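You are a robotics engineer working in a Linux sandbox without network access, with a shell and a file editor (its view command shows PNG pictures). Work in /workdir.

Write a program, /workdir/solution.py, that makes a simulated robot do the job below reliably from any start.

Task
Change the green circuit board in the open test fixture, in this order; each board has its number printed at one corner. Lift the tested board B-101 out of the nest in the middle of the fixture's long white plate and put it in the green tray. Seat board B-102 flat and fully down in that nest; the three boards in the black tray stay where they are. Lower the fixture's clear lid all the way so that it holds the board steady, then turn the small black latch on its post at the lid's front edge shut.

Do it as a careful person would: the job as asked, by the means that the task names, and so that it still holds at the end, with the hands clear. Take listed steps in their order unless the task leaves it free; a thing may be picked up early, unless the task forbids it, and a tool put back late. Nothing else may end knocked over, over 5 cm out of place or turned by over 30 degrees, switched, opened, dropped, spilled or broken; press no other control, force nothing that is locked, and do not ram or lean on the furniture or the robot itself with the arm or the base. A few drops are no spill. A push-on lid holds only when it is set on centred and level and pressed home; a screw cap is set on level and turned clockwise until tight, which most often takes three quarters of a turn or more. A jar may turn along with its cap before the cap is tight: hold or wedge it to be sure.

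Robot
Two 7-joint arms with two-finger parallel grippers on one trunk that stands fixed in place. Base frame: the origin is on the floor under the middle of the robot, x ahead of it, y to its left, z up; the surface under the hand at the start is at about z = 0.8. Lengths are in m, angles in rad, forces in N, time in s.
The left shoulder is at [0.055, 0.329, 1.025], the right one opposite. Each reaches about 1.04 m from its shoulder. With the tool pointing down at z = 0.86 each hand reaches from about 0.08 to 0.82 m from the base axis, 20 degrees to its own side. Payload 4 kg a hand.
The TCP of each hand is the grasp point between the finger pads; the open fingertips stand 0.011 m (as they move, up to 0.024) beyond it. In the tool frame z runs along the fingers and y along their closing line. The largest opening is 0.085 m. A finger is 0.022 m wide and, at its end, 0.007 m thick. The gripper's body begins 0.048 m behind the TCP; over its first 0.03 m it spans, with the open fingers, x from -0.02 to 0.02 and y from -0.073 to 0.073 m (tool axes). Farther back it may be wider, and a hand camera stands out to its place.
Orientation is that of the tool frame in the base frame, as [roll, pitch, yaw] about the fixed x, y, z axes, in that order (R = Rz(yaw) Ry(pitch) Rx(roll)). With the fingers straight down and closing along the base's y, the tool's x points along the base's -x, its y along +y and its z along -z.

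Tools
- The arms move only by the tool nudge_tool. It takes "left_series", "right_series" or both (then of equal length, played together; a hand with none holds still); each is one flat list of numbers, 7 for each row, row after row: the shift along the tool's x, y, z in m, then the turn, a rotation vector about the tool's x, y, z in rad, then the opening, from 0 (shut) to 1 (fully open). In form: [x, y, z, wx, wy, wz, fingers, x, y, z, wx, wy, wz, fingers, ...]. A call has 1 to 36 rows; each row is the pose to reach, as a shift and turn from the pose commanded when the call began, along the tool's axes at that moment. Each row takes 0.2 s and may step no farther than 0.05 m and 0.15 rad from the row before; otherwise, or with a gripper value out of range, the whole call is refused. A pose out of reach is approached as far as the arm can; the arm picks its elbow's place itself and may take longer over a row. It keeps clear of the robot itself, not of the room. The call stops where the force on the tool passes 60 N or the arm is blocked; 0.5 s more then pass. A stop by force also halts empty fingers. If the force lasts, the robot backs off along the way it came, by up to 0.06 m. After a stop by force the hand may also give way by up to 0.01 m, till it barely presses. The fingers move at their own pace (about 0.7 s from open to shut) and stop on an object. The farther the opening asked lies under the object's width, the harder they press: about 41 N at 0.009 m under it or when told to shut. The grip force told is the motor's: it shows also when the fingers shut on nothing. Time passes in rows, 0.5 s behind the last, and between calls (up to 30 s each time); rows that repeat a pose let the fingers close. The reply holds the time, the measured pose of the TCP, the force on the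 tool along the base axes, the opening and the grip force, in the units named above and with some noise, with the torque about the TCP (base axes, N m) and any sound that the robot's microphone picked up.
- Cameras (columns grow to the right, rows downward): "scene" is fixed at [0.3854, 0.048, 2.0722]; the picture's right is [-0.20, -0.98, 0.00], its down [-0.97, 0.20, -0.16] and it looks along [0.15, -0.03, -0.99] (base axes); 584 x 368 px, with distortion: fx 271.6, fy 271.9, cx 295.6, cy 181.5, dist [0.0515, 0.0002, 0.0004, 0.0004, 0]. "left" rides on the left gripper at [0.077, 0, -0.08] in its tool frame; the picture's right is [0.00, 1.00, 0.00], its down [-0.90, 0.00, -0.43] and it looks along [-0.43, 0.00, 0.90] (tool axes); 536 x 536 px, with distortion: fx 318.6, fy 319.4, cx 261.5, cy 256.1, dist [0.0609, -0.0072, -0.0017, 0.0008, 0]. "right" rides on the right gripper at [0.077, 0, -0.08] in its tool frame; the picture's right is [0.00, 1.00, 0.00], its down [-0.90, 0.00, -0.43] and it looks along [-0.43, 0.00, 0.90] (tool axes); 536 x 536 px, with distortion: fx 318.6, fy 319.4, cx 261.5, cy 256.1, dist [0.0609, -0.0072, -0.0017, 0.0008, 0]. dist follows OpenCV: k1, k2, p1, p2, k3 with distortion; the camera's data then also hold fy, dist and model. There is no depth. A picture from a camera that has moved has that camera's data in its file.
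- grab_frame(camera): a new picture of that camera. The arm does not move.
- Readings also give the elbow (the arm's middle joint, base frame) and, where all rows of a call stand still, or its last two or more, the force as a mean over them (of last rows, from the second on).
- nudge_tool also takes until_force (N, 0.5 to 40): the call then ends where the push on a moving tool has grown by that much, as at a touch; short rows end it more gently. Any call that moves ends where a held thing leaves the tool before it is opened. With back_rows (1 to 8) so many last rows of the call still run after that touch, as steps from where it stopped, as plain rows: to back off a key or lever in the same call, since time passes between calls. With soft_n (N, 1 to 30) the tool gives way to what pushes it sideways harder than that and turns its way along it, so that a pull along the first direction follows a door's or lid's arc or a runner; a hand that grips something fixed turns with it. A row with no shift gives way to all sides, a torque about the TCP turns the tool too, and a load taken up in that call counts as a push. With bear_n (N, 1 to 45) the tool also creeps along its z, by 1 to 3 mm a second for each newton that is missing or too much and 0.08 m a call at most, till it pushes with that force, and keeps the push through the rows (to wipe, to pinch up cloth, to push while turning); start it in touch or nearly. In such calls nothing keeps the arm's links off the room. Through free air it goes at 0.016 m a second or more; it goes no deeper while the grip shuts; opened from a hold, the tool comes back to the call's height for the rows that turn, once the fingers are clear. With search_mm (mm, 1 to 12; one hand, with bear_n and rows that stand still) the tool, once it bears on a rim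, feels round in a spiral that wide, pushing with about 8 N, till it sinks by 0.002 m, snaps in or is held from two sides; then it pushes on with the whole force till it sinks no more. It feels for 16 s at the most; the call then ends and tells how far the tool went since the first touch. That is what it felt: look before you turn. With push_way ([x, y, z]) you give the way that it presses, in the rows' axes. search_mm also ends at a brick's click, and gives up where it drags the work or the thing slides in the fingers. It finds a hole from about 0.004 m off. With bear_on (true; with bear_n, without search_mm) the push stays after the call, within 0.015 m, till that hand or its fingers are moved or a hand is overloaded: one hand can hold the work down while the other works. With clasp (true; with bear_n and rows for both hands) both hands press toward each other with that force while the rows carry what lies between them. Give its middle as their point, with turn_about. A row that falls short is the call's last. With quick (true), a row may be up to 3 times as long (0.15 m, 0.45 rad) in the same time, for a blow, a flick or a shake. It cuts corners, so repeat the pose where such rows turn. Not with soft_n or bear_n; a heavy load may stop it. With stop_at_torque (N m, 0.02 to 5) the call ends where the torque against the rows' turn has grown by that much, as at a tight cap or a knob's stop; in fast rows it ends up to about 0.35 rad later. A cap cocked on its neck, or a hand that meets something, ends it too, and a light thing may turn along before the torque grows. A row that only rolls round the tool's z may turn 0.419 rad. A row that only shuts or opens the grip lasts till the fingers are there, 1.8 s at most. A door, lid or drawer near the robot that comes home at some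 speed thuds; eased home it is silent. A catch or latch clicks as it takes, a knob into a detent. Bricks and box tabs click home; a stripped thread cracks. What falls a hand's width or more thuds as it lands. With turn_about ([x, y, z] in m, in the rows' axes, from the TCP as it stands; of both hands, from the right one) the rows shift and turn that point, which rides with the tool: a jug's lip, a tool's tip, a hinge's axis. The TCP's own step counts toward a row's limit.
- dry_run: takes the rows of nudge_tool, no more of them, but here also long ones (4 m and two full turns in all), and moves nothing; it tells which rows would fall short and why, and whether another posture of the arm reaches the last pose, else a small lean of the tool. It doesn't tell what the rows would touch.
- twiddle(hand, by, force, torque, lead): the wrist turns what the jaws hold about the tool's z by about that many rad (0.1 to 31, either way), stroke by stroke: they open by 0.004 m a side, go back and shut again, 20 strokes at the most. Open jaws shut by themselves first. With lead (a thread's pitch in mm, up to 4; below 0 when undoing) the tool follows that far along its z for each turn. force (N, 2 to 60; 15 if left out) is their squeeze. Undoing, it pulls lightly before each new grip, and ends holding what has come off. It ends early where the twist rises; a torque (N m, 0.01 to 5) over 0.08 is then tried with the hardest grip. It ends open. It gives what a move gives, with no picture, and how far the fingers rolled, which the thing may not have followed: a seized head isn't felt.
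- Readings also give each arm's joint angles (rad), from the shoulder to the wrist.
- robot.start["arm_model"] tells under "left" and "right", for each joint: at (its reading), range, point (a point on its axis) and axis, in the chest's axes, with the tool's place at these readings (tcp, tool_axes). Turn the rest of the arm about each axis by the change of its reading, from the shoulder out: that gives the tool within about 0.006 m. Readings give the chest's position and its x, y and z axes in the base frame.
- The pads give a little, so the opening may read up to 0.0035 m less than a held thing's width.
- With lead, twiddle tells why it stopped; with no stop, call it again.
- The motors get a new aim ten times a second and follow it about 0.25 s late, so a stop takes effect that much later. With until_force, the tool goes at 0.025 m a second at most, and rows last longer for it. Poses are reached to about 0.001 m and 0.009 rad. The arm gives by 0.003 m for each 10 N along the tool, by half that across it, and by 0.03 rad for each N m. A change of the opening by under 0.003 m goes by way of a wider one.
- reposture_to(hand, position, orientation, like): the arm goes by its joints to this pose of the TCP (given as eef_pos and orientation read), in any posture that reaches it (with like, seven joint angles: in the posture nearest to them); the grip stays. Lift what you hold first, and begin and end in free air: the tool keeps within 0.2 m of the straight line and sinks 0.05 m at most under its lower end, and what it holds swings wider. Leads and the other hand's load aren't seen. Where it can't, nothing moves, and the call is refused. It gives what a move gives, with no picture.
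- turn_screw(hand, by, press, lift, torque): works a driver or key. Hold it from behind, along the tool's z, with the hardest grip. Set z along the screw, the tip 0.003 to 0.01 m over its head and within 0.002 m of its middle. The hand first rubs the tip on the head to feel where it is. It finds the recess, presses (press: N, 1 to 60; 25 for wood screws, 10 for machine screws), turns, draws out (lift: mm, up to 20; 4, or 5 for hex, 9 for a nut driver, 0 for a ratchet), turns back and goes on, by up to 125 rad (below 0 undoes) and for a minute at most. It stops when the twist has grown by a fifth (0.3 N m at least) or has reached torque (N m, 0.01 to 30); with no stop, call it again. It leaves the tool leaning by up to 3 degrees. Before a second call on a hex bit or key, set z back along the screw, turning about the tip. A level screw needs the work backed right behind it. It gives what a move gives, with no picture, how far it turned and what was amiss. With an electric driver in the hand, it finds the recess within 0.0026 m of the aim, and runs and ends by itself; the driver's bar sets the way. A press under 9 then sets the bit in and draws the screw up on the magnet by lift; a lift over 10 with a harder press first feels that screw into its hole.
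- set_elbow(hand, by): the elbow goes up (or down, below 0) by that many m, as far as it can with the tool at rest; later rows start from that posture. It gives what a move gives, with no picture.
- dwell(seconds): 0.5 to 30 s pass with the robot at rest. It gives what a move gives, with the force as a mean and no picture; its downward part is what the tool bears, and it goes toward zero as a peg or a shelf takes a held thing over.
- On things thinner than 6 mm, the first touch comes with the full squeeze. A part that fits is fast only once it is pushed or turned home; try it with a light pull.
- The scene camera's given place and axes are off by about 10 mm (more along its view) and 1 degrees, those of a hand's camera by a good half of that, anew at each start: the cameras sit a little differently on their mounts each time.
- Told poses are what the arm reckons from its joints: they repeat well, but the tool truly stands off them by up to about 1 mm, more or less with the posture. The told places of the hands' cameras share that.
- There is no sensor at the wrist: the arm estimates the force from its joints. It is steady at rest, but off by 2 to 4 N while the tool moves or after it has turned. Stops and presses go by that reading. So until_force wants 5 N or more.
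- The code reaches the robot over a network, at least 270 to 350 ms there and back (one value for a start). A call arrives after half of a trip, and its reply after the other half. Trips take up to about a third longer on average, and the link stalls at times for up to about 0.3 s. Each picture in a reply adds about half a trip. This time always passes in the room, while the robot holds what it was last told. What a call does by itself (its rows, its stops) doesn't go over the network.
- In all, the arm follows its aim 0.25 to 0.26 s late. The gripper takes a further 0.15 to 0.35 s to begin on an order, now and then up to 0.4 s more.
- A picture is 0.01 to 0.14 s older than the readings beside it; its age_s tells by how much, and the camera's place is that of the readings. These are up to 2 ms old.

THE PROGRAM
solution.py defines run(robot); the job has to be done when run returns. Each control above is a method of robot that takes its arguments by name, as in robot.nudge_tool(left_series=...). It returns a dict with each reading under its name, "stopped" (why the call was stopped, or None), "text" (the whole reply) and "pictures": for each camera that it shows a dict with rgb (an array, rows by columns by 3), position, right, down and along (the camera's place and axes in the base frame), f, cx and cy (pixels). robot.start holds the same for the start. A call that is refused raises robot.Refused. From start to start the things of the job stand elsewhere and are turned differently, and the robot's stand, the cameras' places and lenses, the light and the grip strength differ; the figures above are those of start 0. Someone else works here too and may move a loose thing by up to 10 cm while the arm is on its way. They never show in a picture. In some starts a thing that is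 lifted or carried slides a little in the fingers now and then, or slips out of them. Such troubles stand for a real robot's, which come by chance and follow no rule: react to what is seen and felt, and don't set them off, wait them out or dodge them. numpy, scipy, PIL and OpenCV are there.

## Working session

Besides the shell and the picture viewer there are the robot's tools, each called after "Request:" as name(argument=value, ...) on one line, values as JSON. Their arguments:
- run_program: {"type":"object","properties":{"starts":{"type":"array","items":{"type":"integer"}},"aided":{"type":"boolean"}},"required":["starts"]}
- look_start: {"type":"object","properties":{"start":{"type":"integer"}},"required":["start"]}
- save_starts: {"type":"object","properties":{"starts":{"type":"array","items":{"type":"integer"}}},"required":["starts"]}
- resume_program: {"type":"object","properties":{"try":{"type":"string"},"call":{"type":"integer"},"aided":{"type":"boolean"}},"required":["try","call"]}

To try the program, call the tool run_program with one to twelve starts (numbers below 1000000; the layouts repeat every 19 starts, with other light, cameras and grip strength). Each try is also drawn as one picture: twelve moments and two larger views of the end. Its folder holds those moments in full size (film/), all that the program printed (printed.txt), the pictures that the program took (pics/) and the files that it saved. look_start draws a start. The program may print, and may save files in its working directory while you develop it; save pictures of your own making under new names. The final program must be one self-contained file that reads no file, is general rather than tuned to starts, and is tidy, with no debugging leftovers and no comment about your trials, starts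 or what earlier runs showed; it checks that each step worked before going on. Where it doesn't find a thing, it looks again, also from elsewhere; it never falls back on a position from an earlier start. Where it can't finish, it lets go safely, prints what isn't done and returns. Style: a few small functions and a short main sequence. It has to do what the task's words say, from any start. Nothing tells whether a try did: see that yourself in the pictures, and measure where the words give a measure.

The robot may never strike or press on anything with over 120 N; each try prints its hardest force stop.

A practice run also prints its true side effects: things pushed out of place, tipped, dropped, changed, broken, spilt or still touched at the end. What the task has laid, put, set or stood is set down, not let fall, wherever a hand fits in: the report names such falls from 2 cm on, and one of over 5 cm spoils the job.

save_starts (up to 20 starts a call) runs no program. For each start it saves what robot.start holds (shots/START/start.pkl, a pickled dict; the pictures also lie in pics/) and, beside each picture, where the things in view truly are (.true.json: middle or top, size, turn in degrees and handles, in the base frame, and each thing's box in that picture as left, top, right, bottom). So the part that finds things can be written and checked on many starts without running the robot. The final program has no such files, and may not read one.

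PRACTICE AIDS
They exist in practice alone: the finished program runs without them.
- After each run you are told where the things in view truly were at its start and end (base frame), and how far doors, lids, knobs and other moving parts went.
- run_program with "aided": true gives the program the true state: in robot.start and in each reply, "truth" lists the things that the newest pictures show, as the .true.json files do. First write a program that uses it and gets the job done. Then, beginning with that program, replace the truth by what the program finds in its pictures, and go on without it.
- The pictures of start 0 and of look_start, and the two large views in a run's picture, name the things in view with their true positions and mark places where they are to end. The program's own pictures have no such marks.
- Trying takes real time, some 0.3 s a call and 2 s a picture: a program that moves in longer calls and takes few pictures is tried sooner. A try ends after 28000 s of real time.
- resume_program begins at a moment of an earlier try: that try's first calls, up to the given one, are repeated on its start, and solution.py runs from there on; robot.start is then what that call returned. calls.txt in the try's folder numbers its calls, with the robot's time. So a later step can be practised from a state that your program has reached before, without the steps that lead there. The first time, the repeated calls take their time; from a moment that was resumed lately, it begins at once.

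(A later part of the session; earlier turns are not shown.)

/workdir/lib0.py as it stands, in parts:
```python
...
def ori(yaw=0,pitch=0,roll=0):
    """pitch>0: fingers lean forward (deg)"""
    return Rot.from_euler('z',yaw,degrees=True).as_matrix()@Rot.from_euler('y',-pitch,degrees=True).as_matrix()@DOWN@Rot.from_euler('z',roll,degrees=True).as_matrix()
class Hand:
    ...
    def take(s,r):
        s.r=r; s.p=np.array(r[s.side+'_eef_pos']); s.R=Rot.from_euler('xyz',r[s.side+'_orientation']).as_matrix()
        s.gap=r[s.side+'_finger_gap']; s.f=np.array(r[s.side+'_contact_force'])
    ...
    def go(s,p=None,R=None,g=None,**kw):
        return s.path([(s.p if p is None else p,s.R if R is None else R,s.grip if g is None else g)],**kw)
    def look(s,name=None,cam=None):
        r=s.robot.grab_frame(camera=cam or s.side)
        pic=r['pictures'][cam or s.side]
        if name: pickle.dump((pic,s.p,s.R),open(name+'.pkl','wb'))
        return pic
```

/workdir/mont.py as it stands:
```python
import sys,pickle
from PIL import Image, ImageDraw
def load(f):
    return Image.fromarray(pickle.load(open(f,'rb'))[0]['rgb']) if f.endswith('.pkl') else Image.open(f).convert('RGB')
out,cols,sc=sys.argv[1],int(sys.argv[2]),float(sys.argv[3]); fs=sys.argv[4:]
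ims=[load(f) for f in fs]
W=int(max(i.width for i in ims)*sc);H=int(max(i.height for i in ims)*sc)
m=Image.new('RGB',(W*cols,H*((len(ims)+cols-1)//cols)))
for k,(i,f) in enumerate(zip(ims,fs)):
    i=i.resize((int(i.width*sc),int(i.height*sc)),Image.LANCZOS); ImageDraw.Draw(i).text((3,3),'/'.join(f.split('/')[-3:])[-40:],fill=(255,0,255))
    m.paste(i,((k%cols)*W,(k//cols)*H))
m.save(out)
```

View /workdir/pics/m1.png

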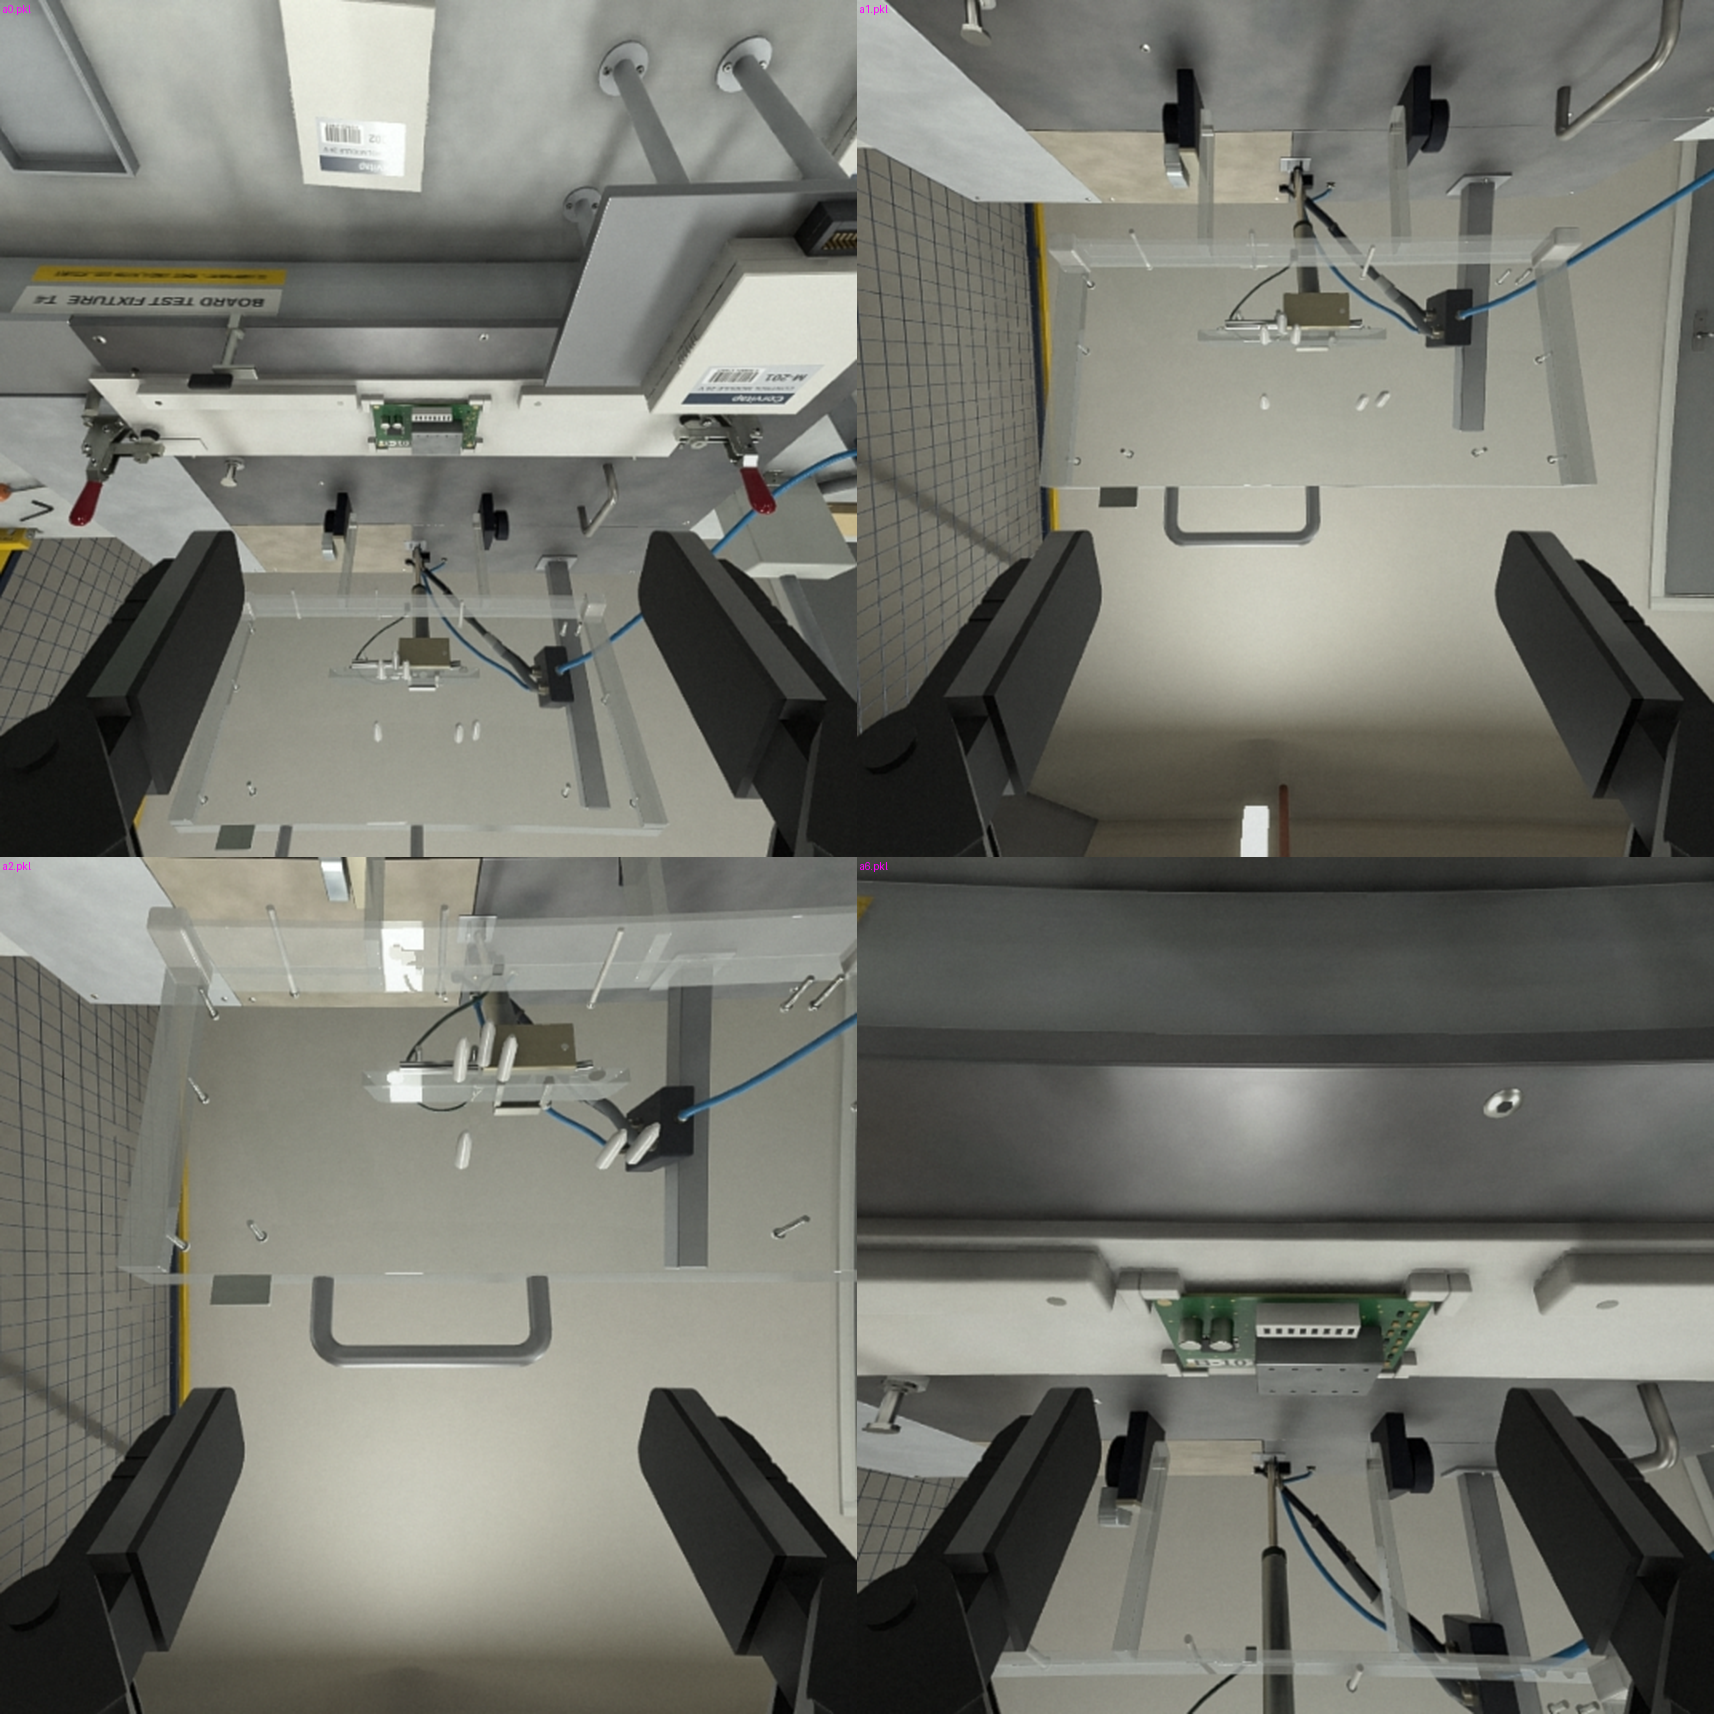

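View /workdir/pics/m2.png

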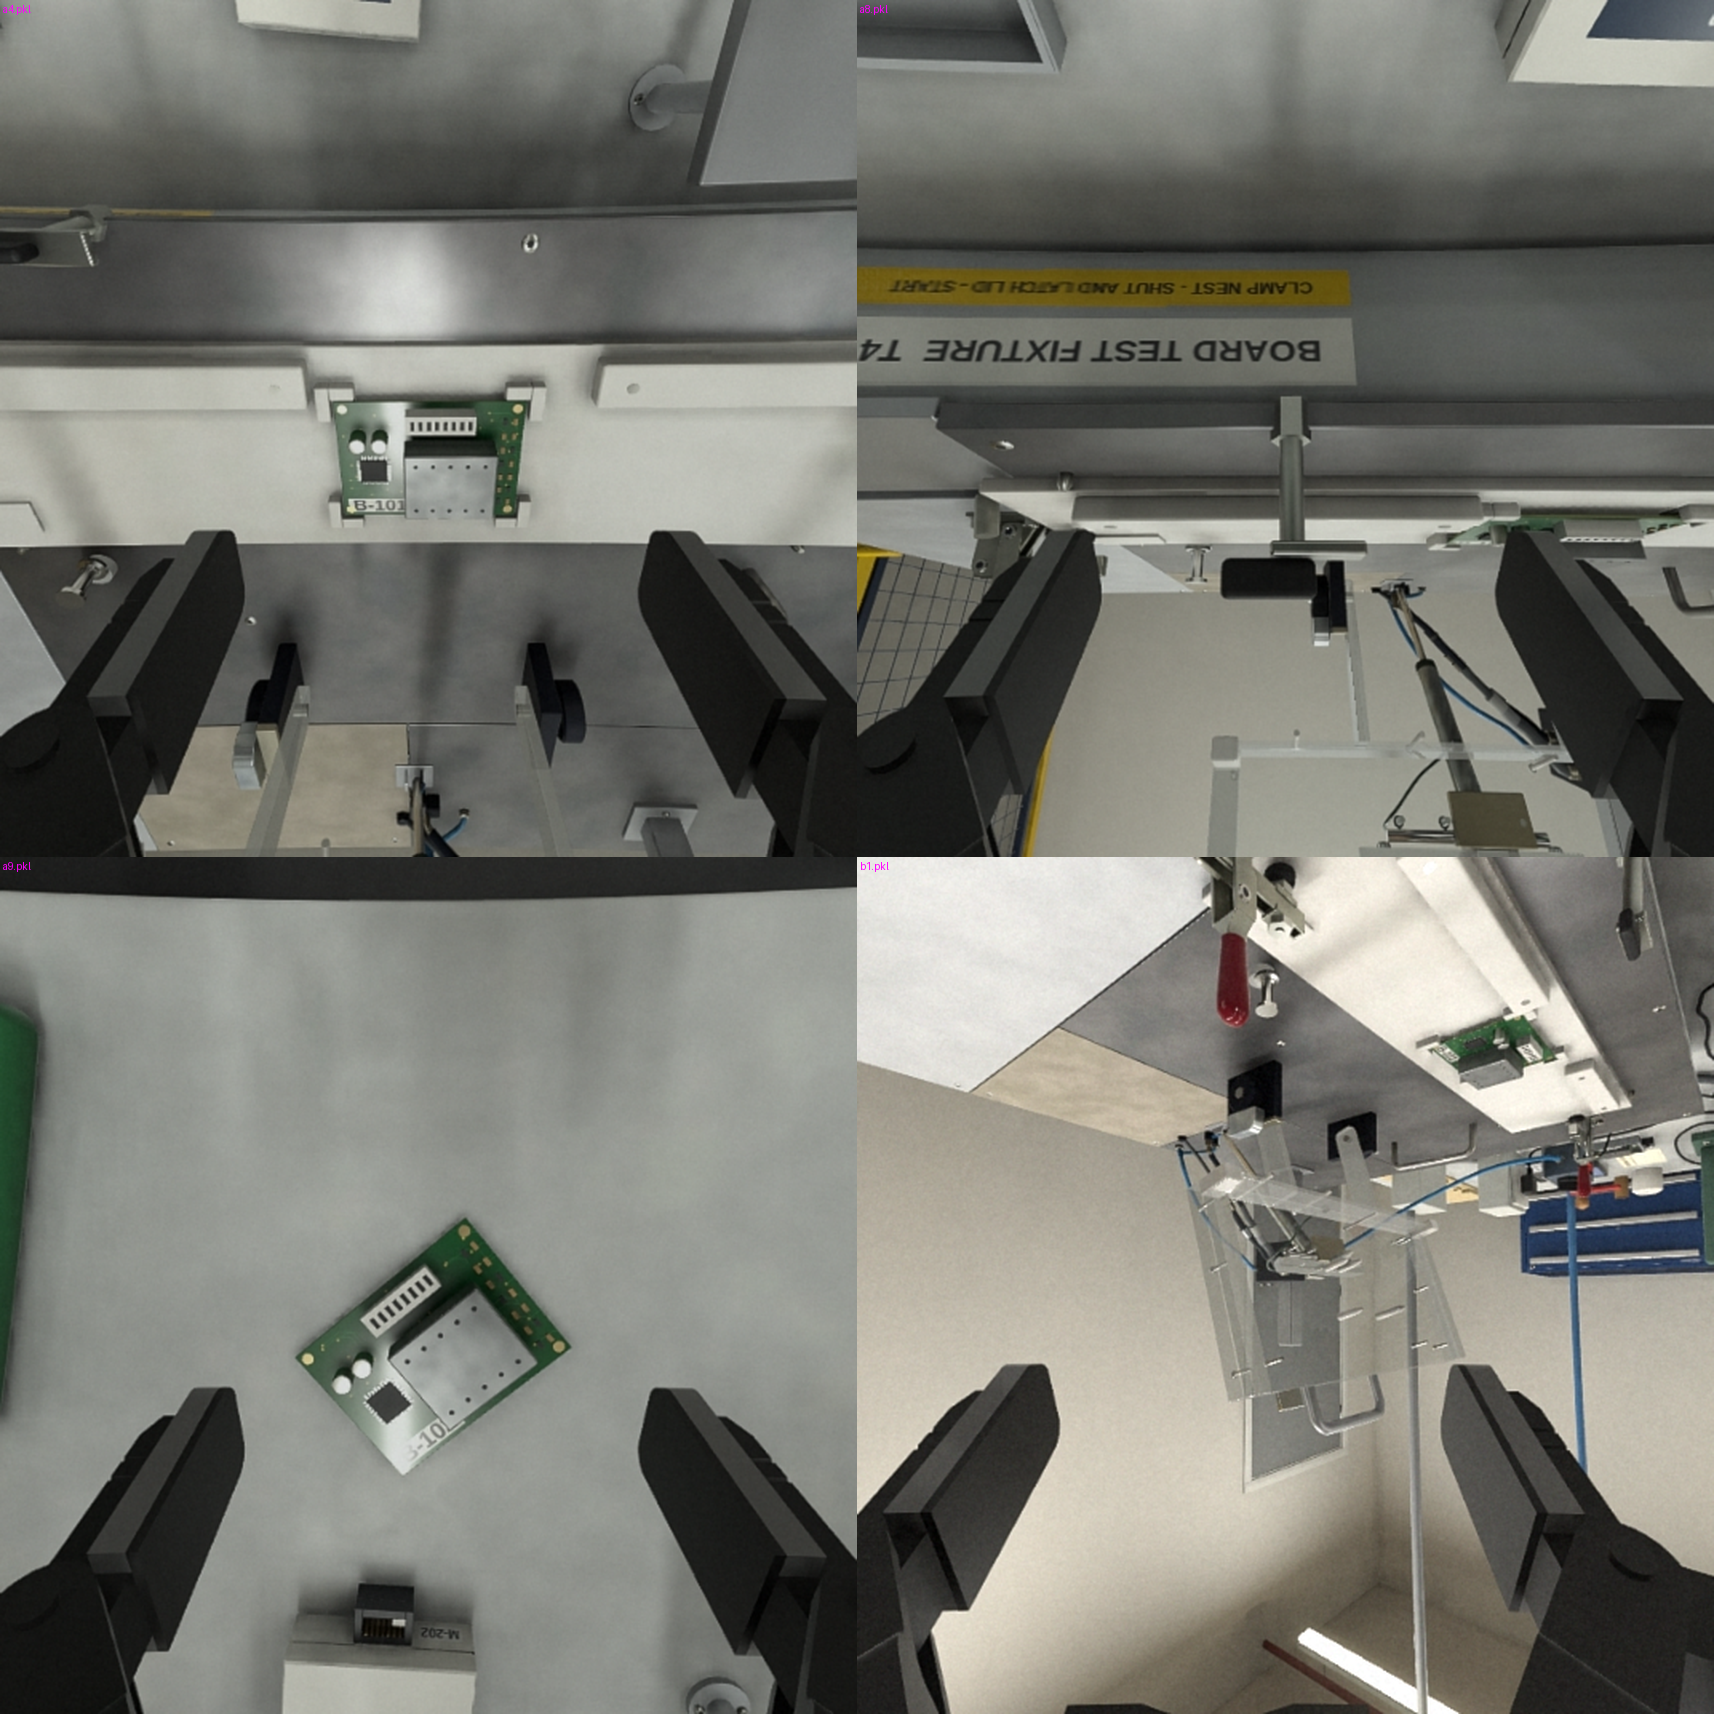

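```bash
cd /workdir; cat > kin.py <<'E'
import numpy as np, pickle
from scipy.spatial.transform import Rotation as Rot
from scipy.optimize import least_squares
class Kin:
    def __init__(s,start,side):
        m=start['arm_model'][side]; s.at=np.array(m['at']); s.rng=np.array(m['range']); s.pt=np.array(m['point']); s.ax=np.array(m['axis']); s.ax/=np.linalg.norm(s.ax,axis=1)[:,None]
        s.tcp=np.array(m['tcp']); s.R=Rot.from_matrix(np.array(m['tool_axes']).T).as_matrix(); s.c=np.array(start['chest position']); s.C=np.array(start['chest axes']).T
    def fk(s,q):
        R=s.C.copy();t=s.c.copy();pts=[];axs=[]
        Rs=Rot.from_rotvec(s.ax*(q-s.at)[:,None]).as_matrix()
        for i in range(7):
            pts.append(R@s.pt[i]+t);axs.append(R@s.ax[i])
            t=t+R@(s.pt[i]-Rs[i]@s.pt[i]);R=R@Rs[i]
        return R@s.tcp+t,R@s.R,np.array(pts),np.array(axs)
    def ik(s,p,R,q0,w=0.02,it=60):
        q=np.array(q0,float)
        for k in range(it):
            a,A,pts,axs=s.fk(q)
            e=np.r_[p-a,0.3*Rot.from_matrix(R@A.T).as_rotvec()]
            if np.linalg.norm(e)<2e-4:break
            J=np.vstack([np.cross(axs,a-pts).T,0.3*axs.T])
            dq=J.T@np.linalg.solve(J@J.T+w*w*np.eye(6),e)
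            q=np.clip(q+dq*min(1,0.3/np.abs(dq).max()),s.rng[:,0]+0.05,s.rng[:,1]-0.05)
        return q,np.linalg.norm(e),pts
E
cat > t1.py <<'E'
from kin import *
from lib0 import ori
np.set_printoptions(precision=2,suppress=True,linewidth=200)
for s in range(19):
    d=pickle.load(open(f'shots/{s}/start.pkl','rb')); print(s,d['left_joint angles'],d['left_elbow'],d['right_joint angles'],d['right_elbow'])
d=pickle.load(open('shots/0/start.pkl','rb'))
K=Kin(d,'left')
print(K.fk(np.array([-1.307, -0.628, -1.166, 1.696, -0.654, 1.182, -2.991]))[:2])
print(K.fk(np.zeros(7)))
q0=np.array([-1.8,-0.9,-1.4,1.3,-1,1.5,0.4])
for p in ([0.742,0.127,0.91],[0.792,0.127,0.91],[0.792,0.127,0.98],[0.742,0.077,0.98],[0.792,0.077,0.98],[0.842,0.077,0.95]):
  for lean in (10,15,20,25,30):
    q,e,pts=K.ik(np.array(p),ori(0,lean,180),q0); print(p,lean,q,round(e,4),pts[3],round(np.linalg.norm(pts[5]-pts[1]),3))
E
python3 t1.py
```

```text
0 [-1.854, -0.236, -1.475, 1.567, -0.236, 1.595, -2.766] [0.0779, 0.2269, 1.432] [1.819, -0.483, 1.225, 1.621, 0.456, 1.684, 2.559] [0.1161, -0.5119, 1.4001]
1 [-1.223, 0.447, -1.78, 1.569, 0.44, 1.663, 2.604] [0.1081, 0.5001, 1.407] [1.826, -0.487, 1.22, 1.62, 0.461, 1.688, 2.555] [0.1181, -0.513, 1.399]
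2 [1.904, -0.581, 1.161, 1.62, 0.538, 1.751, 2.433] [0.1429, 0.541, 1.3799] [1.82, -0.483, 1.223, 1.621, 0.457, 1.682, 2.56] [0.116, -0.512, 1.4002]
3 [1.904, -0.581, 1.161, 1.62, 0.538, 1.749, 2.431] [0.1431, 0.5411, 1.38] [1.82, -0.483, 1.223, 1.621, 0.456, 1.684, 2.56] [0.1159, -0.5121, 1.4]
4 [-1.902, -0.368, -1.344, 1.566, -0.36, 1.651, -2.597] [0.1011, 0.178, 1.415] [-1.227, 0.44, -1.775, 1.567, 0.431, 1.66, 2.615] [0.106, -0.498, 1.408]
5 [-1.895, -0.342, -1.372, 1.569, -0.335, 1.639, -2.628] [0.0969, 0.187, 1.419] [1.82, -0.482, 1.223, 1.62, 0.457, 1.686, 2.562] [0.116, -0.5111, 1.4009]
6 [1.871, -0.543, 1.185, 1.621, 0.506, 1.723, 2.484] [0.132, 0.5301, 1.3881] [-1.227, 0.44, -1.775, 1.567, 0.433, 1.66, 2.615] [0.1061, -0.498, 1.4082]
7 [-1.894, -0.339, -1.372, 1.567, -0.337, 1.639, -2.628] [0.096, 0.188, 1.4198] [1.82, -0.483, 1.223, 1.62, 0.456, 1.682, 2.56] [0.116, -0.5121, 1.4]
8 [-1.878, -0.304, -1.408, 1.567, -0.298, 1.623, -2.683] [0.09, 0.2011, 1.4239] [-1.227, 0.44, -1.775, 1.567, 0.433, 1.66, 2.615] [0.1061, -0.498, 1.4079]
9 [1.819, -0.483, 1.223, 1.62, 0.452, 1.686, 2.56] [0.116, 0.512, 1.3999] [1.82, -0.485, 1.22, 1.621, 0.459, 1.688, 2.56] [0.1158, -0.5132, 1.4001]
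10 [1.895, -0.572, 1.168, 1.62, 0.531, 1.742, 2.445] [0.14, 0.5379, 1.382] [0.682, 0.436, 1.162, 1.258, -0.4, 1.689, -2.749] [0.2079, -0.2219, 1.4041]
11 [-1.895, -0.342, -1.372, 1.569, -0.335, 1.639, -2.628] [0.097, 0.1881, 1.419] [1.82, -0.483, 1.223, 1.62, 0.456, 1.684, 2.56] [0.116, -0.5119, 1.4001]
12 [-1.894, -0.342, -1.37, 1.569, -0.335, 1.641, -2.628] [0.0969, 0.187, 1.419] [1.817, -0.483, 1.223, 1.621, 0.454, 1.684, 2.559] [0.1162, -0.5121, 1.4001]
13 [1.819, -0.483, 1.222, 1.62, 0.456, 1.686, 2.56] [0.1161, 0.5121, 1.4002] [1.82, -0.483, 1.223, 1.621, 0.456, 1.682, 2.56] [0.1159, -0.5121, 1.4]
14 [-1.906, -0.368, -1.346, 1.567, -0.36, 1.651, -2.597] [0.1021, 0.1779, 1.415] [-1.229, 0.44, -1.775, 1.567, 0.431, 1.662, 2.615] [0.1061, -0.498, 1.408]
15 [1.822, -0.483, 1.222, 1.623, 0.457, 1.684, 2.557] [0.1169, 0.5118, 1.4] [1.82, -0.483, 1.223, 1.621, 0.456, 1.684, 2.56] [0.116, -0.5121, 1.4001]
16 [-1.894, -0.342, -1.37, 1.569, -0.337, 1.641, -2.63] [0.0968, 0.1869, 1.4189] [1.82, -0.483, 1.223, 1.621, 0.456, 1.684, 2.559] [0.1158, -0.5121, 1.4001]
17 [1.82, -0.483, 1.223, 1.621, 0.456, 1.684, 2.56] [0.116, 0.512, 1.4002] [1.82, -0.483, 1.223, 1.621, 0.456, 1.682, 2.56] [0.1159, -0.5121, 1.4001]
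18 [-1.913, -0.377, -1.339, 1.571, -0.368, 1.656, -2.583] [0.1039, 0.1751, 1.4139] [0.684, 0.435, 1.164, 1.258, -0.4, 1.689, -2.749] [0.2071, -0.222, 1.404]
(array([0.45, 0.13, 1.13]), array([[-0.87,  0.  ,  0.5 ],
       [-0.  ,  1.  , -0.  ],
       [-0.5 , -0.  , -0.87]]))
(array([0.06, 0.33, 2.07]), array([[-1., -0., -0.],
       [ 0., -1.,  0.],
       [-0.,  0.,  1.]]), array([[0.06, 0.33, 0.9 ],
       [0.06, 0.34, 1.02],
       [0.06, 0.34, 1.24],
       [0.06, 0.34, 1.45],
       [0.06, 0.33, 1.65],
       [0.06, 0.33, 1.76],
       [0.06, 0.33, 1.93]]), array([[ 0.,  0., -1.],
       [-0.,  1.,  0.],
       [-0.,  0.,  1.],
       [ 0.,  1., -0.],
       [-0.,  0.,  1.],
       [ 0.,  1., -0.],
       [-0.,  0.,  1.]]))
[0.742, 0.127, 0.91] 10 [-2.54 -1.21 -1.75  0.71 -1.22  1.56  0.11] 0.0 [0.38 0.1  1.17] 0.688
[0.742, 0.127, 0.91] 15 [-2.45 -1.19 -1.72  0.89 -1.24  1.44  0.2 ] 0.0001 [0.35 0.07 1.17] 0.663
[0.742, 0.127, 0.91] 20 [-2.37 -1.18 -1.69  1.04 -1.27  1.33  0.27] 0.0 [0.33 0.05 1.18] 0.638
[0.742, 0.127, 0.91] 25 [-2.3  -1.18 -1.68  1.17 -1.31  1.21  0.35] 0.0 [0.31 0.03 1.18] 0.612
[0.742, 0.127, 0.91] 30 [-2.24 -1.18 -1.67  1.29 -1.37  1.1   0.42] 0.0 [0.29 0.02 1.18] 0.588
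[0.792, 0.127, 0.91] 10 [-2.81 -1.28 -1.8   0.15 -1.27  1.66 -0.18] 0.0002 [0.44 0.18 1.14] 0.733
[0.792, 0.127, 0.91] 15 [-2.63 -1.24 -1.74  0.54 -1.26  1.5   0.03] 0.0 [0.4  0.12 1.15] 0.708
[0.792, 0.127, 0.91] 20 [-2.52 -1.23 -1.72  0.76 -1.28  1.38  0.14] 0.0 [0.38 0.09 1.16] 0.683
[0.792, 0.127, 0.91] 25 [-2.44 -1.22 -1.7   0.93 -1.31  1.25  0.23] 0.0001 [0.35 0.06 1.16] 0.657
[0.792, 0.127, 0.91] 30 [-2.36 -1.22 -1.69  1.07 -1.36  1.14  0.31] 0.0 [0.33 0.04 1.16] 0.633
[0.792, 0.127, 0.98] 10 [-2.95 -1.23 -1.97  0.08 -1.18  1.8  -0.37] 0.1171 [0.45 0.24 1.16] 0.734
[0.792, 0.127, 0.98] 15 [-2.75 -1.18 -1.75  0.26 -1.26  1.65 -0.12] 0.0002 [0.42 0.17 1.18] 0.729
[0.792, 0.127, 0.98] 20 [-2.59 -1.15 -1.7   0.58 -1.25  1.5   0.05] 0.0001 [0.38 0.12 1.19] 0.704
[0.792, 0.127, 0.98] 25 [-2.48 -1.14 -1.66  0.79 -1.27  1.37  0.15] 0.0 [0.36 0.08 1.19] 0.678
[0.792, 0.127, 0.98] 30 [-2.4  -1.14 -1.64  0.95 -1.3   1.25  0.24] 0.0001 [0.33 0.06 1.19] 0.653
[0.742, 0.077, 0.98] 10 [-2.64 -1.16 -1.75  0.31 -1.24  1.73 -0.17] 0.0002 [0.39 0.13 1.19] 0.726
[0.742, 0.077, 0.98] 15 [-2.49 -1.14 -1.69  0.6  -1.22  1.6  -0.02] 0.0 [0.36 0.09 1.2 ] 0.702
[0.742, 0.077, 0.98] 20 [-2.39 -1.13 -1.65  0.8  -1.22  1.47  0.07] 0.0001 [0.33 0.06 1.2 ] 0.677
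[0.742, 0.077, 0.98] 25 [-2.3  -1.13 -1.61  0.96 -1.25  1.36  0.14] 0.0 [0.31 0.04 1.2 ] 0.652
[0.742, 0.077, 0.98] 30 [-2.22 -1.13 -1.59  1.09 -1.28  1.24  0.21] 0.0002 [0.28 0.02 1.2 ] 0.628
[0.792, 0.077, 0.98] 10 [-2.96 -1.27 -2.    0.08 -1.19  1.84 -0.56] 0.1962 [0.45 0.24 1.15] 0.734
[0.792, 0.077, 0.98] 15 [-2.82 -1.21 -1.83  0.08 -1.24  1.69 -0.36] 0.0598 [0.43 0.19 1.17] 0.734
[0.792, 0.077, 0.98] 20 [-2.59 -1.18 -1.69  0.41 -1.26  1.54 -0.12] 0.0001 [0.39 0.12 1.18] 0.719
[0.792, 0.077, 0.98] 25 [-2.46 -1.17 -1.65  0.66 -1.26  1.4   0.01] 0.0 [0.36 0.08 1.18] 0.695
[0.792, 0.077, 0.98] 30 [-2.37 -1.17 -1.62  0.84 -1.29  1.28  0.1 ] 0.0001 [0.33 0.05 1.18] 0.67
[0.842, 0.077, 0.95] 10 [-3.   -1.55 -2.11  0.08 -1.32  1.99 -1.55] 0.5506 [0.47 0.26 1.03] 0.734
[0.842, 0.077, 0.95] 15 [-2.98 -1.32 -1.94  0.08 -1.19  1.7  -0.58] 0.2291 [0.46 0.25 1.12] 0.734
[0.842, 0.077, 0.95] 20 [-2.87 -1.28 -1.85  0.08 -1.2   1.57 -0.41] 0.1121 [0.45 0.21 1.14] 0.734
[0.842, 0.077, 0.95] 25 [-2.67 -1.25 -1.69  0.26 -1.29  1.42 -0.19] 0.0001 [0.41 0.14 1.15] 0.728
[0.842, 0.077, 0.95] 30 [-2.52 -1.25 -1.65  0.57 -1.31  1.28 -0.03] 0.0001 [0.38 0.09 1.15] 0.704
```

```bash
cd /workdir; cat >> lib0.py <<'E'
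    def re(s,p,R,like=None):
        kw={} if like is None else {'like':[float(x) for x in like]}
        r=s.robot.reposture_to(hand=s.side,position=[float(x) for x in p],orientation=[float(x) for x in Rot.from_matrix(R).as_euler('xyz')],**kw); s.take(r)
        print(s.side,'re',np.round(p,3),'at',s.p,'stop',r['stopped'],'t',r['clock'],'q',r[s.side+'_joint angles'],r[s.side+'_elbow'])
        return r
E
cat > ex2.py <<'E'
def run(robot):
    L=Hand(robot,'left');Rr=Hand(robot,'right')
    L.re([0.40,0.2,1.10],ori(0,25,180),like=[0.3,0.1,0,1.7,0,1.0,0.3]); L.look('c0')
    L.go([0.60,0.1,1.10],ori(0,25,180)); L.look('c1')
    L.go([0.70,0.127,1.02],ori(0,25,180)); L.look('c2')
    L.go([0.72,0.127,0.96],ori(0,25,180)); L.look('c3')
    L.go([0.72,0.127,0.96],ori(0,45,180)); L.look('c4')
    L.go([0.72,0.127,0.96],ori(-35,30,180)); L.look('c5')
    L.go([0.72,0.127,0.97],ori(20,30,180)); L.look('c6')
    L.go([0.60,-0.0,1.0],ori(-20,25,180)); L.look('c7')
    L.go([0.62,0.07,1.18],ori(0,60,180)); L.look('c8')
    L.go([0.62,0.07,1.18],ori(0,100,180)); L.look('c9')
    L.go([0.45,0.111,1.05],ori(0,25,180))
    for k,(yaw,lean,h) in enumerate([(0,25,0.95),(0,25,0.86),(40,25,0.86),(40,5,0.86),(40,45,0.86),(90,25,0.86),(130,30,0.86),(40,25,0.90),(-40,30,0.86),(-90,25,0.86)]):
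        R=ori(yaw,lean,180)
        cam=np.array([0.322,0.111,0.805])-R@np.array([-0.43,0,0.90])*(h-0.805+0.105)
        L.go(cam-R@np.array([0.077,0,-0.08]),R); L.look('d%d'%k)
    L.go([0.26,0.0,1.0],ori(0,25,180)); L.look('e0')
    L.go([0.24,-0.127,0.92],ori(-30,25,180),0.6); L.look('e1')
    L.go([0.24,-0.127,0.92],ori(-30,25,180),0.0); L.go(); L.look('e2')
E
cat lib0.py ex2.py > solution.py
```

```text
(no output)
```

Request:
run_program(starts=[0])

```text
start 0: the program ran to its end; ended at 69 s after 48 calls; force stops 0; side effects: none; picture: runs/003_start0/film.png
truly, at the start (base frame, m): circuit board middle [0.742, 0.127, 0.909], turned 90.0 degrees; green tray top [0.256, -0.127, 0.803], turned 76.0 degrees; circuit board middle [0.322, 0.111, 0.809], turned 130.0 degrees; board nest top [0.742, 0.127, 0.9], turned 90.0 degrees; acrylic fixture lid middle [0.889, 0.119, 1.099], turned to 72.0 degrees (shut 0.0, open 72.0); lid latch middle [0.627, -0.016, 0.936], turned to 90.0 degrees (shut 0.0, open 90.0); module cover middle [0.548, 0.299, 0.979], turned 90.0 degrees; electronics module middle [0.54, 0.299, 0.971], turned 90.0 degrees; circuit board middle [0.474, -0.435, 0.813], turned 87.0 degrees; module cover middle [0.52, 0.435, 0.818], turned 93.0 degrees; grey case cover middle [0.5, -0.235, 0.806], turned 94.0 degrees; programming plug middle [0.45, 0.545, 0.847], turned 90.0 degrees; electronics module middle [0.512, 0.435, 0.81], turned 93.0 degrees; circuit board middle [0.567, -0.435, 0.813], turned 93.0 degrees; board tray middle [0.52, -0.495, 0.811], turned 90.0 degrees; programming lead middle [0.572, 0.473, 0.813]
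truly, at the end (base frame, m): circuit board middle [0.742, 0.127, 0.909], turned 90.0 degrees; green tray top [0.256, -0.127, 0.803], turned 76.0 degrees; circuit board middle [0.322, 0.111, 0.809], turned 130.0 degrees; board nest top [0.742, 0.127, 0.9], turned 90.0 degrees; acrylic fixture lid middle [0.889, 0.119, 1.099], turned to 72.0 degrees (shut 0.0, open 72.0); lid latch middle [0.627, -0.016, 0.936], turned to 90.0 degrees (shut 0.0, open 90.0); pass tray middle [0.256, -0.127, 0.811], turned 76.0 degrees; grey module case middle [0.497, -0.12, 0.807], turned 90.0 degrees; grey case cover middle [0.5, -0.235, 0.806], turned 94.0 degrees; circuit board middle [0.474, -0.435, 0.813], turned 87.0 degrees; module cover middle [0.505, 0.085, 0.818], turned 86.0 degrees; electronics module middle [0.497, 0.086, 0.81], turned 86.0 degrees; circuit board middle [0.567, -0.435, 0.813], turned 93.0 degrees; board tray middle [0.52, -0.495, 0.811], turned 90.0 degrees; circuit board middle [0.566, -0.554, 0.813], turned 89.0 degrees
truly, parts that move: acrylic fixture lid turns from 0 (shut) to 72 (open) degrees: 72 at the start, 72 to 72 on the way, 72 at the end; lid latch turns from 0 (shut) to 90 (open) degrees: 90 at the start, 90 to 90 on the way, 90 at the end; sprung pressure fingers slides from 0 (shut) to 3 (open) mm: -0 at the start, -0 to -0 on the way, -0 at the end; tray-side clamp lever turns from 0 (shut) to 58 (open) degrees: -0 at the start, -0 to -0 on the way, -0 at the end; tray-side clamp arm turns from 0 (shut) to 90 (open) degrees: 0 at the start, 0 to 0 on the way, 0 at the end; console-side clamp lever turns from 0 (shut) to 58 (open) degrees: -0 at the start, -0 to -0 on the way, -0 at the end; console-side clamp arm turns from 0 (shut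) to 90 (open) degrees: 0 at the start, 0 to 0 on the way, 0 at the end; air cylinder barrel turns from 0 (shut) to -40 (open) degrees: -34.5 at the start, -34.5 to -34.5 on the way, -34.5 at the end
5] at [0.2877 0.1108 0.8595] rot err [-0.008 -0.005 -0.004] F [0.2 0.9 2. ] gap 0.0851 stop None t 36.7 q [0.696, 0.34, -0.557, 2.433, 1.204, 0.63, -2.295] pics []
left to [0.2956 0.0888 0.8595] at [0.2954 0.0889 0.859 ] rot err [0.    0.002 0.002] F [-0.2  1.9  2.9] gap 0.0851 stop None t 39.1 q [0.82, 0.503, -0.476, 2.11, 0.806, 0.948, -2.567] pics []
left to [0.3115 0.1022 0.868 ] at [0.3111 0.1025 0.8686] rot err [ 0.005 -0.001  0.   ] F [0.1 1.6 2.5] gap 0.0851 stop None t 41.0 q [0.274, 0.433, -0.7, 2.11, 0.529, 0.766, -2.023] pics []
left to [0.2829 0.0782 0.8445] at [0.2838 0.0772 0.8445] rot err [0.002 0.004 0.006] F [0.1 1.1 0.3] gap 0.0851 stop None t 43.6 q [1.166, 0.733, -0.377, 2.021, 0.923, 1.232, -2.906] pics []
left to [0.322  0.0765 0.8595] at [0.322  0.0777 0.8595] rot err [-0.004 -0.005 -0.008] F [0.9 1.4 1.6] gap 0.0851 stop None t 46.5 q [0.78, 0.654, -0.283, 1.733, 0.41, 1.206, -2.848] pics []
left to [0.3471 0.081  0.8563] at [0.3469 0.0803 0.8559] rot err [-0.002 -0.003  0.005] F [0.4 2.  0.9] gap 0.0851 stop None t 49.0 q [0.895, 0.777, 0.23, 1.504, -0.066, 1.396, -2.922] pics []
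left to [0.2959 0.0891 0.8994] at [0.2953 0.089  0.8992] rot err [-0.001  0.001  0.005] F [0.2 1.3 1. ] gap 0.0851 stop None t 53.0 q [1.218, 0.358, 0.054, 2.079, 0.518, 0.908, -2.224] pics []
left to [0.292  0.1361 0.8563] at [0.2934 0.1173 0.874 ] rot err [ 0.004 -0.038 -0.576] F [-0.2  1.2  1.1] gap 0.0851 stop None t 56.1 q [1.042, 0.213, -0.099, 2.529, 1.335, 0.436, -2.269] pics []
left to [0.322  0.1455 0.8595] at [0.2964 0.118  0.8734] rot err [ 0.049  0.02  -1.338] F [-0.6  2.   2.5] gap 0.0851 stop None t 60.3 q [0.061, 0.721, -1.501, 2.529, 1.482, 1.175, -2.37] pics []
left to [0.26 0.   1.  ] at [ 2.5850e-01 -4.0000e-04  1.0002e+00] rot err [-0.004  0.005  0.003] F [-0.7  1.6  2.9] gap 0.0851 stop None t 62.7 q [0.377, 0.581, -1.482, 1.916, 1.002, 1.47, -2.152] pics []
left to [ 0.24  -0.127  0.92 ] at [ 0.2402 -0.1274  0.9195] rot err [-0.    -0.004  0.   ] F [-0.4  1.8  2.9] gap 0.0511 stop None t 65.1 q [0.602, 0.859, -1.363, 1.878, 1.349, 1.325, -1.888] pics []
left to [ 0.24  -0.127  0.92 ] at [ 0.2404 -0.1271  0.9203] rot err [0.004 0.004 0.001] F [0.2 1.5 2.9] gap 0.0 stop None t 67.2 q [0.606, 0.853, -1.36, 1.883, 1.354, 1.325, -1.895] pics []
left to [ 0.2404 -0.1271  0.9203] at [ 0.2405 -0.1271  0.9204] rot err [-0.001  0.001 -0.001] F [0.1 1.3 3.2] gap 0.0 stop None t 68.5 q [0.606, 0.853, -1.36, 1.883, 1.354, 1.325, -1.895] pics []
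```

```bash
cd /workdir/runs/003_start0; head -14 printed.txt | cut -c1-220;  python3 ../../mont.py ../../pics/m1.png 3 1.1 c0.pkl c1.pkl c2.pkl c3.pkl c4.pkl c7.pkl c8.pkl c9.pkl d2.pkl
```

```text
left re [0.4 0.2 1.1] at [0.3997 0.2005 1.0998] stop None t 7.6 q [-0.323, -0.183, -0.698, 1.892, 0.054, 0.99, -0.41] [-0.019, 0.3109, 1.4379]
left to [0.6 0.1 1.1] at [0.6013 0.099  1.1011] rot err [-0.001 -0.    -0.001] F [-0.3  1.9  3. ] gap 0.0851 stop None t 10.1 q [0.065, 0.485, -0.759, 1.269, 0.653, 1.21, -0.853] pics []
left to [0.7   0.127 1.02 ] at [0.6994 0.127  1.0197] rot err [-0.001  0.002 -0.   ] F [-0.9  2.3  1.6] gap 0.0851 stop None t 12.3 q [0.037, 0.707, -0.698, 1.168, 0.744, 1.08, -0.778] pics []
left to [0.72  0.127 0.96 ] at [0.7198 0.1267 0.9602] rot err [-0.001  0.004 -0.   ] F [-0.4  0.8  3.3] gap 0.0851 stop None t 13.9 q [0.054, 0.787, -0.642, 1.203, 0.785, 0.965, -0.817] pics []
left to [0.72  0.127 0.96 ] at [0.72   0.1276 0.9604] rot err [ 0.009 -0.     0.004] F [-0.4  1.5  2.5] gap 0.0851 stop None t 15.9 q [0.295, 0.609, -0.199, 1.63, 1.23, 0.417, -1.456] pics []
left to [0.72  0.127 0.96 ] at [0.7196 0.1266 0.9601] rot err [-0.002 -0.001 -0.004] F [-0.8  1.9  3.1] gap 0.0851 stop None t 18.5 q [-0.283, 0.904, -1.061, 1.307, 0.88, 0.846, -0.197] pics []
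left to [0.72  0.127 0.97 ] at [0.7207 0.128  0.9704] rot err [ 0.003  0.001 -0.003] F [-0.7  1.8  3.1] gap 0.0851 stop None t 21.3 q [0.183, 0.794, -0.578, 1.168, 0.937, 1.087, -1.283] pics []
left to [ 0.6 -0.   1. ] at [ 0.5991 -0.001   0.9985] rot err [-0.004  0.     0.005] F [-1.3  1.6  1.8] gap 0.0851 stop None t 23.9 q [0.112, 0.693, -0.904, 1.381, 0.867, 1.007, -0.808] pics []
left to [0.62 0.07 1.18] at [0.6202 0.0704 1.1805] rot err [ 0.002  0.001 -0.004] F [-0.9  1.   0.4] gap 0.0851 stop None t 26.5 q [0.216, 0.288, -0.663, 1.651, 1.321, 0.86, -1.534] pics []
left to [0.62 0.07 1.18] at [0.6199 0.0697 1.1811] rot err [-0.003 -0.002  0.005] F [ 0.4 -0.5  0. ] gap 0.0851 stop None t 29.3 q [0.445, 0.548, -0.471, 2.086, 2.393, 1.517, -2.58] pics []
left to [0.45  0.111 1.05 ] at [0.4498 0.11   1.0496] rot err [0.007 0.006 0.   ] F [-0.3  1.6  2.9] gap 0.0851 stop None t 32.8 q [-0.122, 0.211, -0.976, 1.81, 0.602, 0.972, -1.105] pics []
left to [0.2884 0.111  0.9493] at [0.2881 0.1124 0.9501] rot err [-0.001 -0.003 -0.002] F [-0.4  1.5  2.2] gap 0.0851 stop None t 34.7 q [0.155, 0.089, -1.03, 2.276, 0.709, 0.778, -1.684] pics []
left to [0.2875 0.111  0.8595] at [0.2877 0.1108 0.8595] rot err [-0.008 -0.005 -0.004] F [0.2 0.9 2. ] gap 0.0851 stop None t 36.7 q [0.696, 0.34, -0.557, 2.433, 1.204, 0.63, -2.295] pics []
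left to [0.2956 0.0888 0.8595] at [0.2954 0.0889 0.859 ] rot err [0.    0.002 0.002] F [-0.2  1.9  2.9] gap 0.0851 stop None t 39.1 q [0.82, 0.503, -0.476, 2.11, 0.806, 0.948, -2.567] pics []
```

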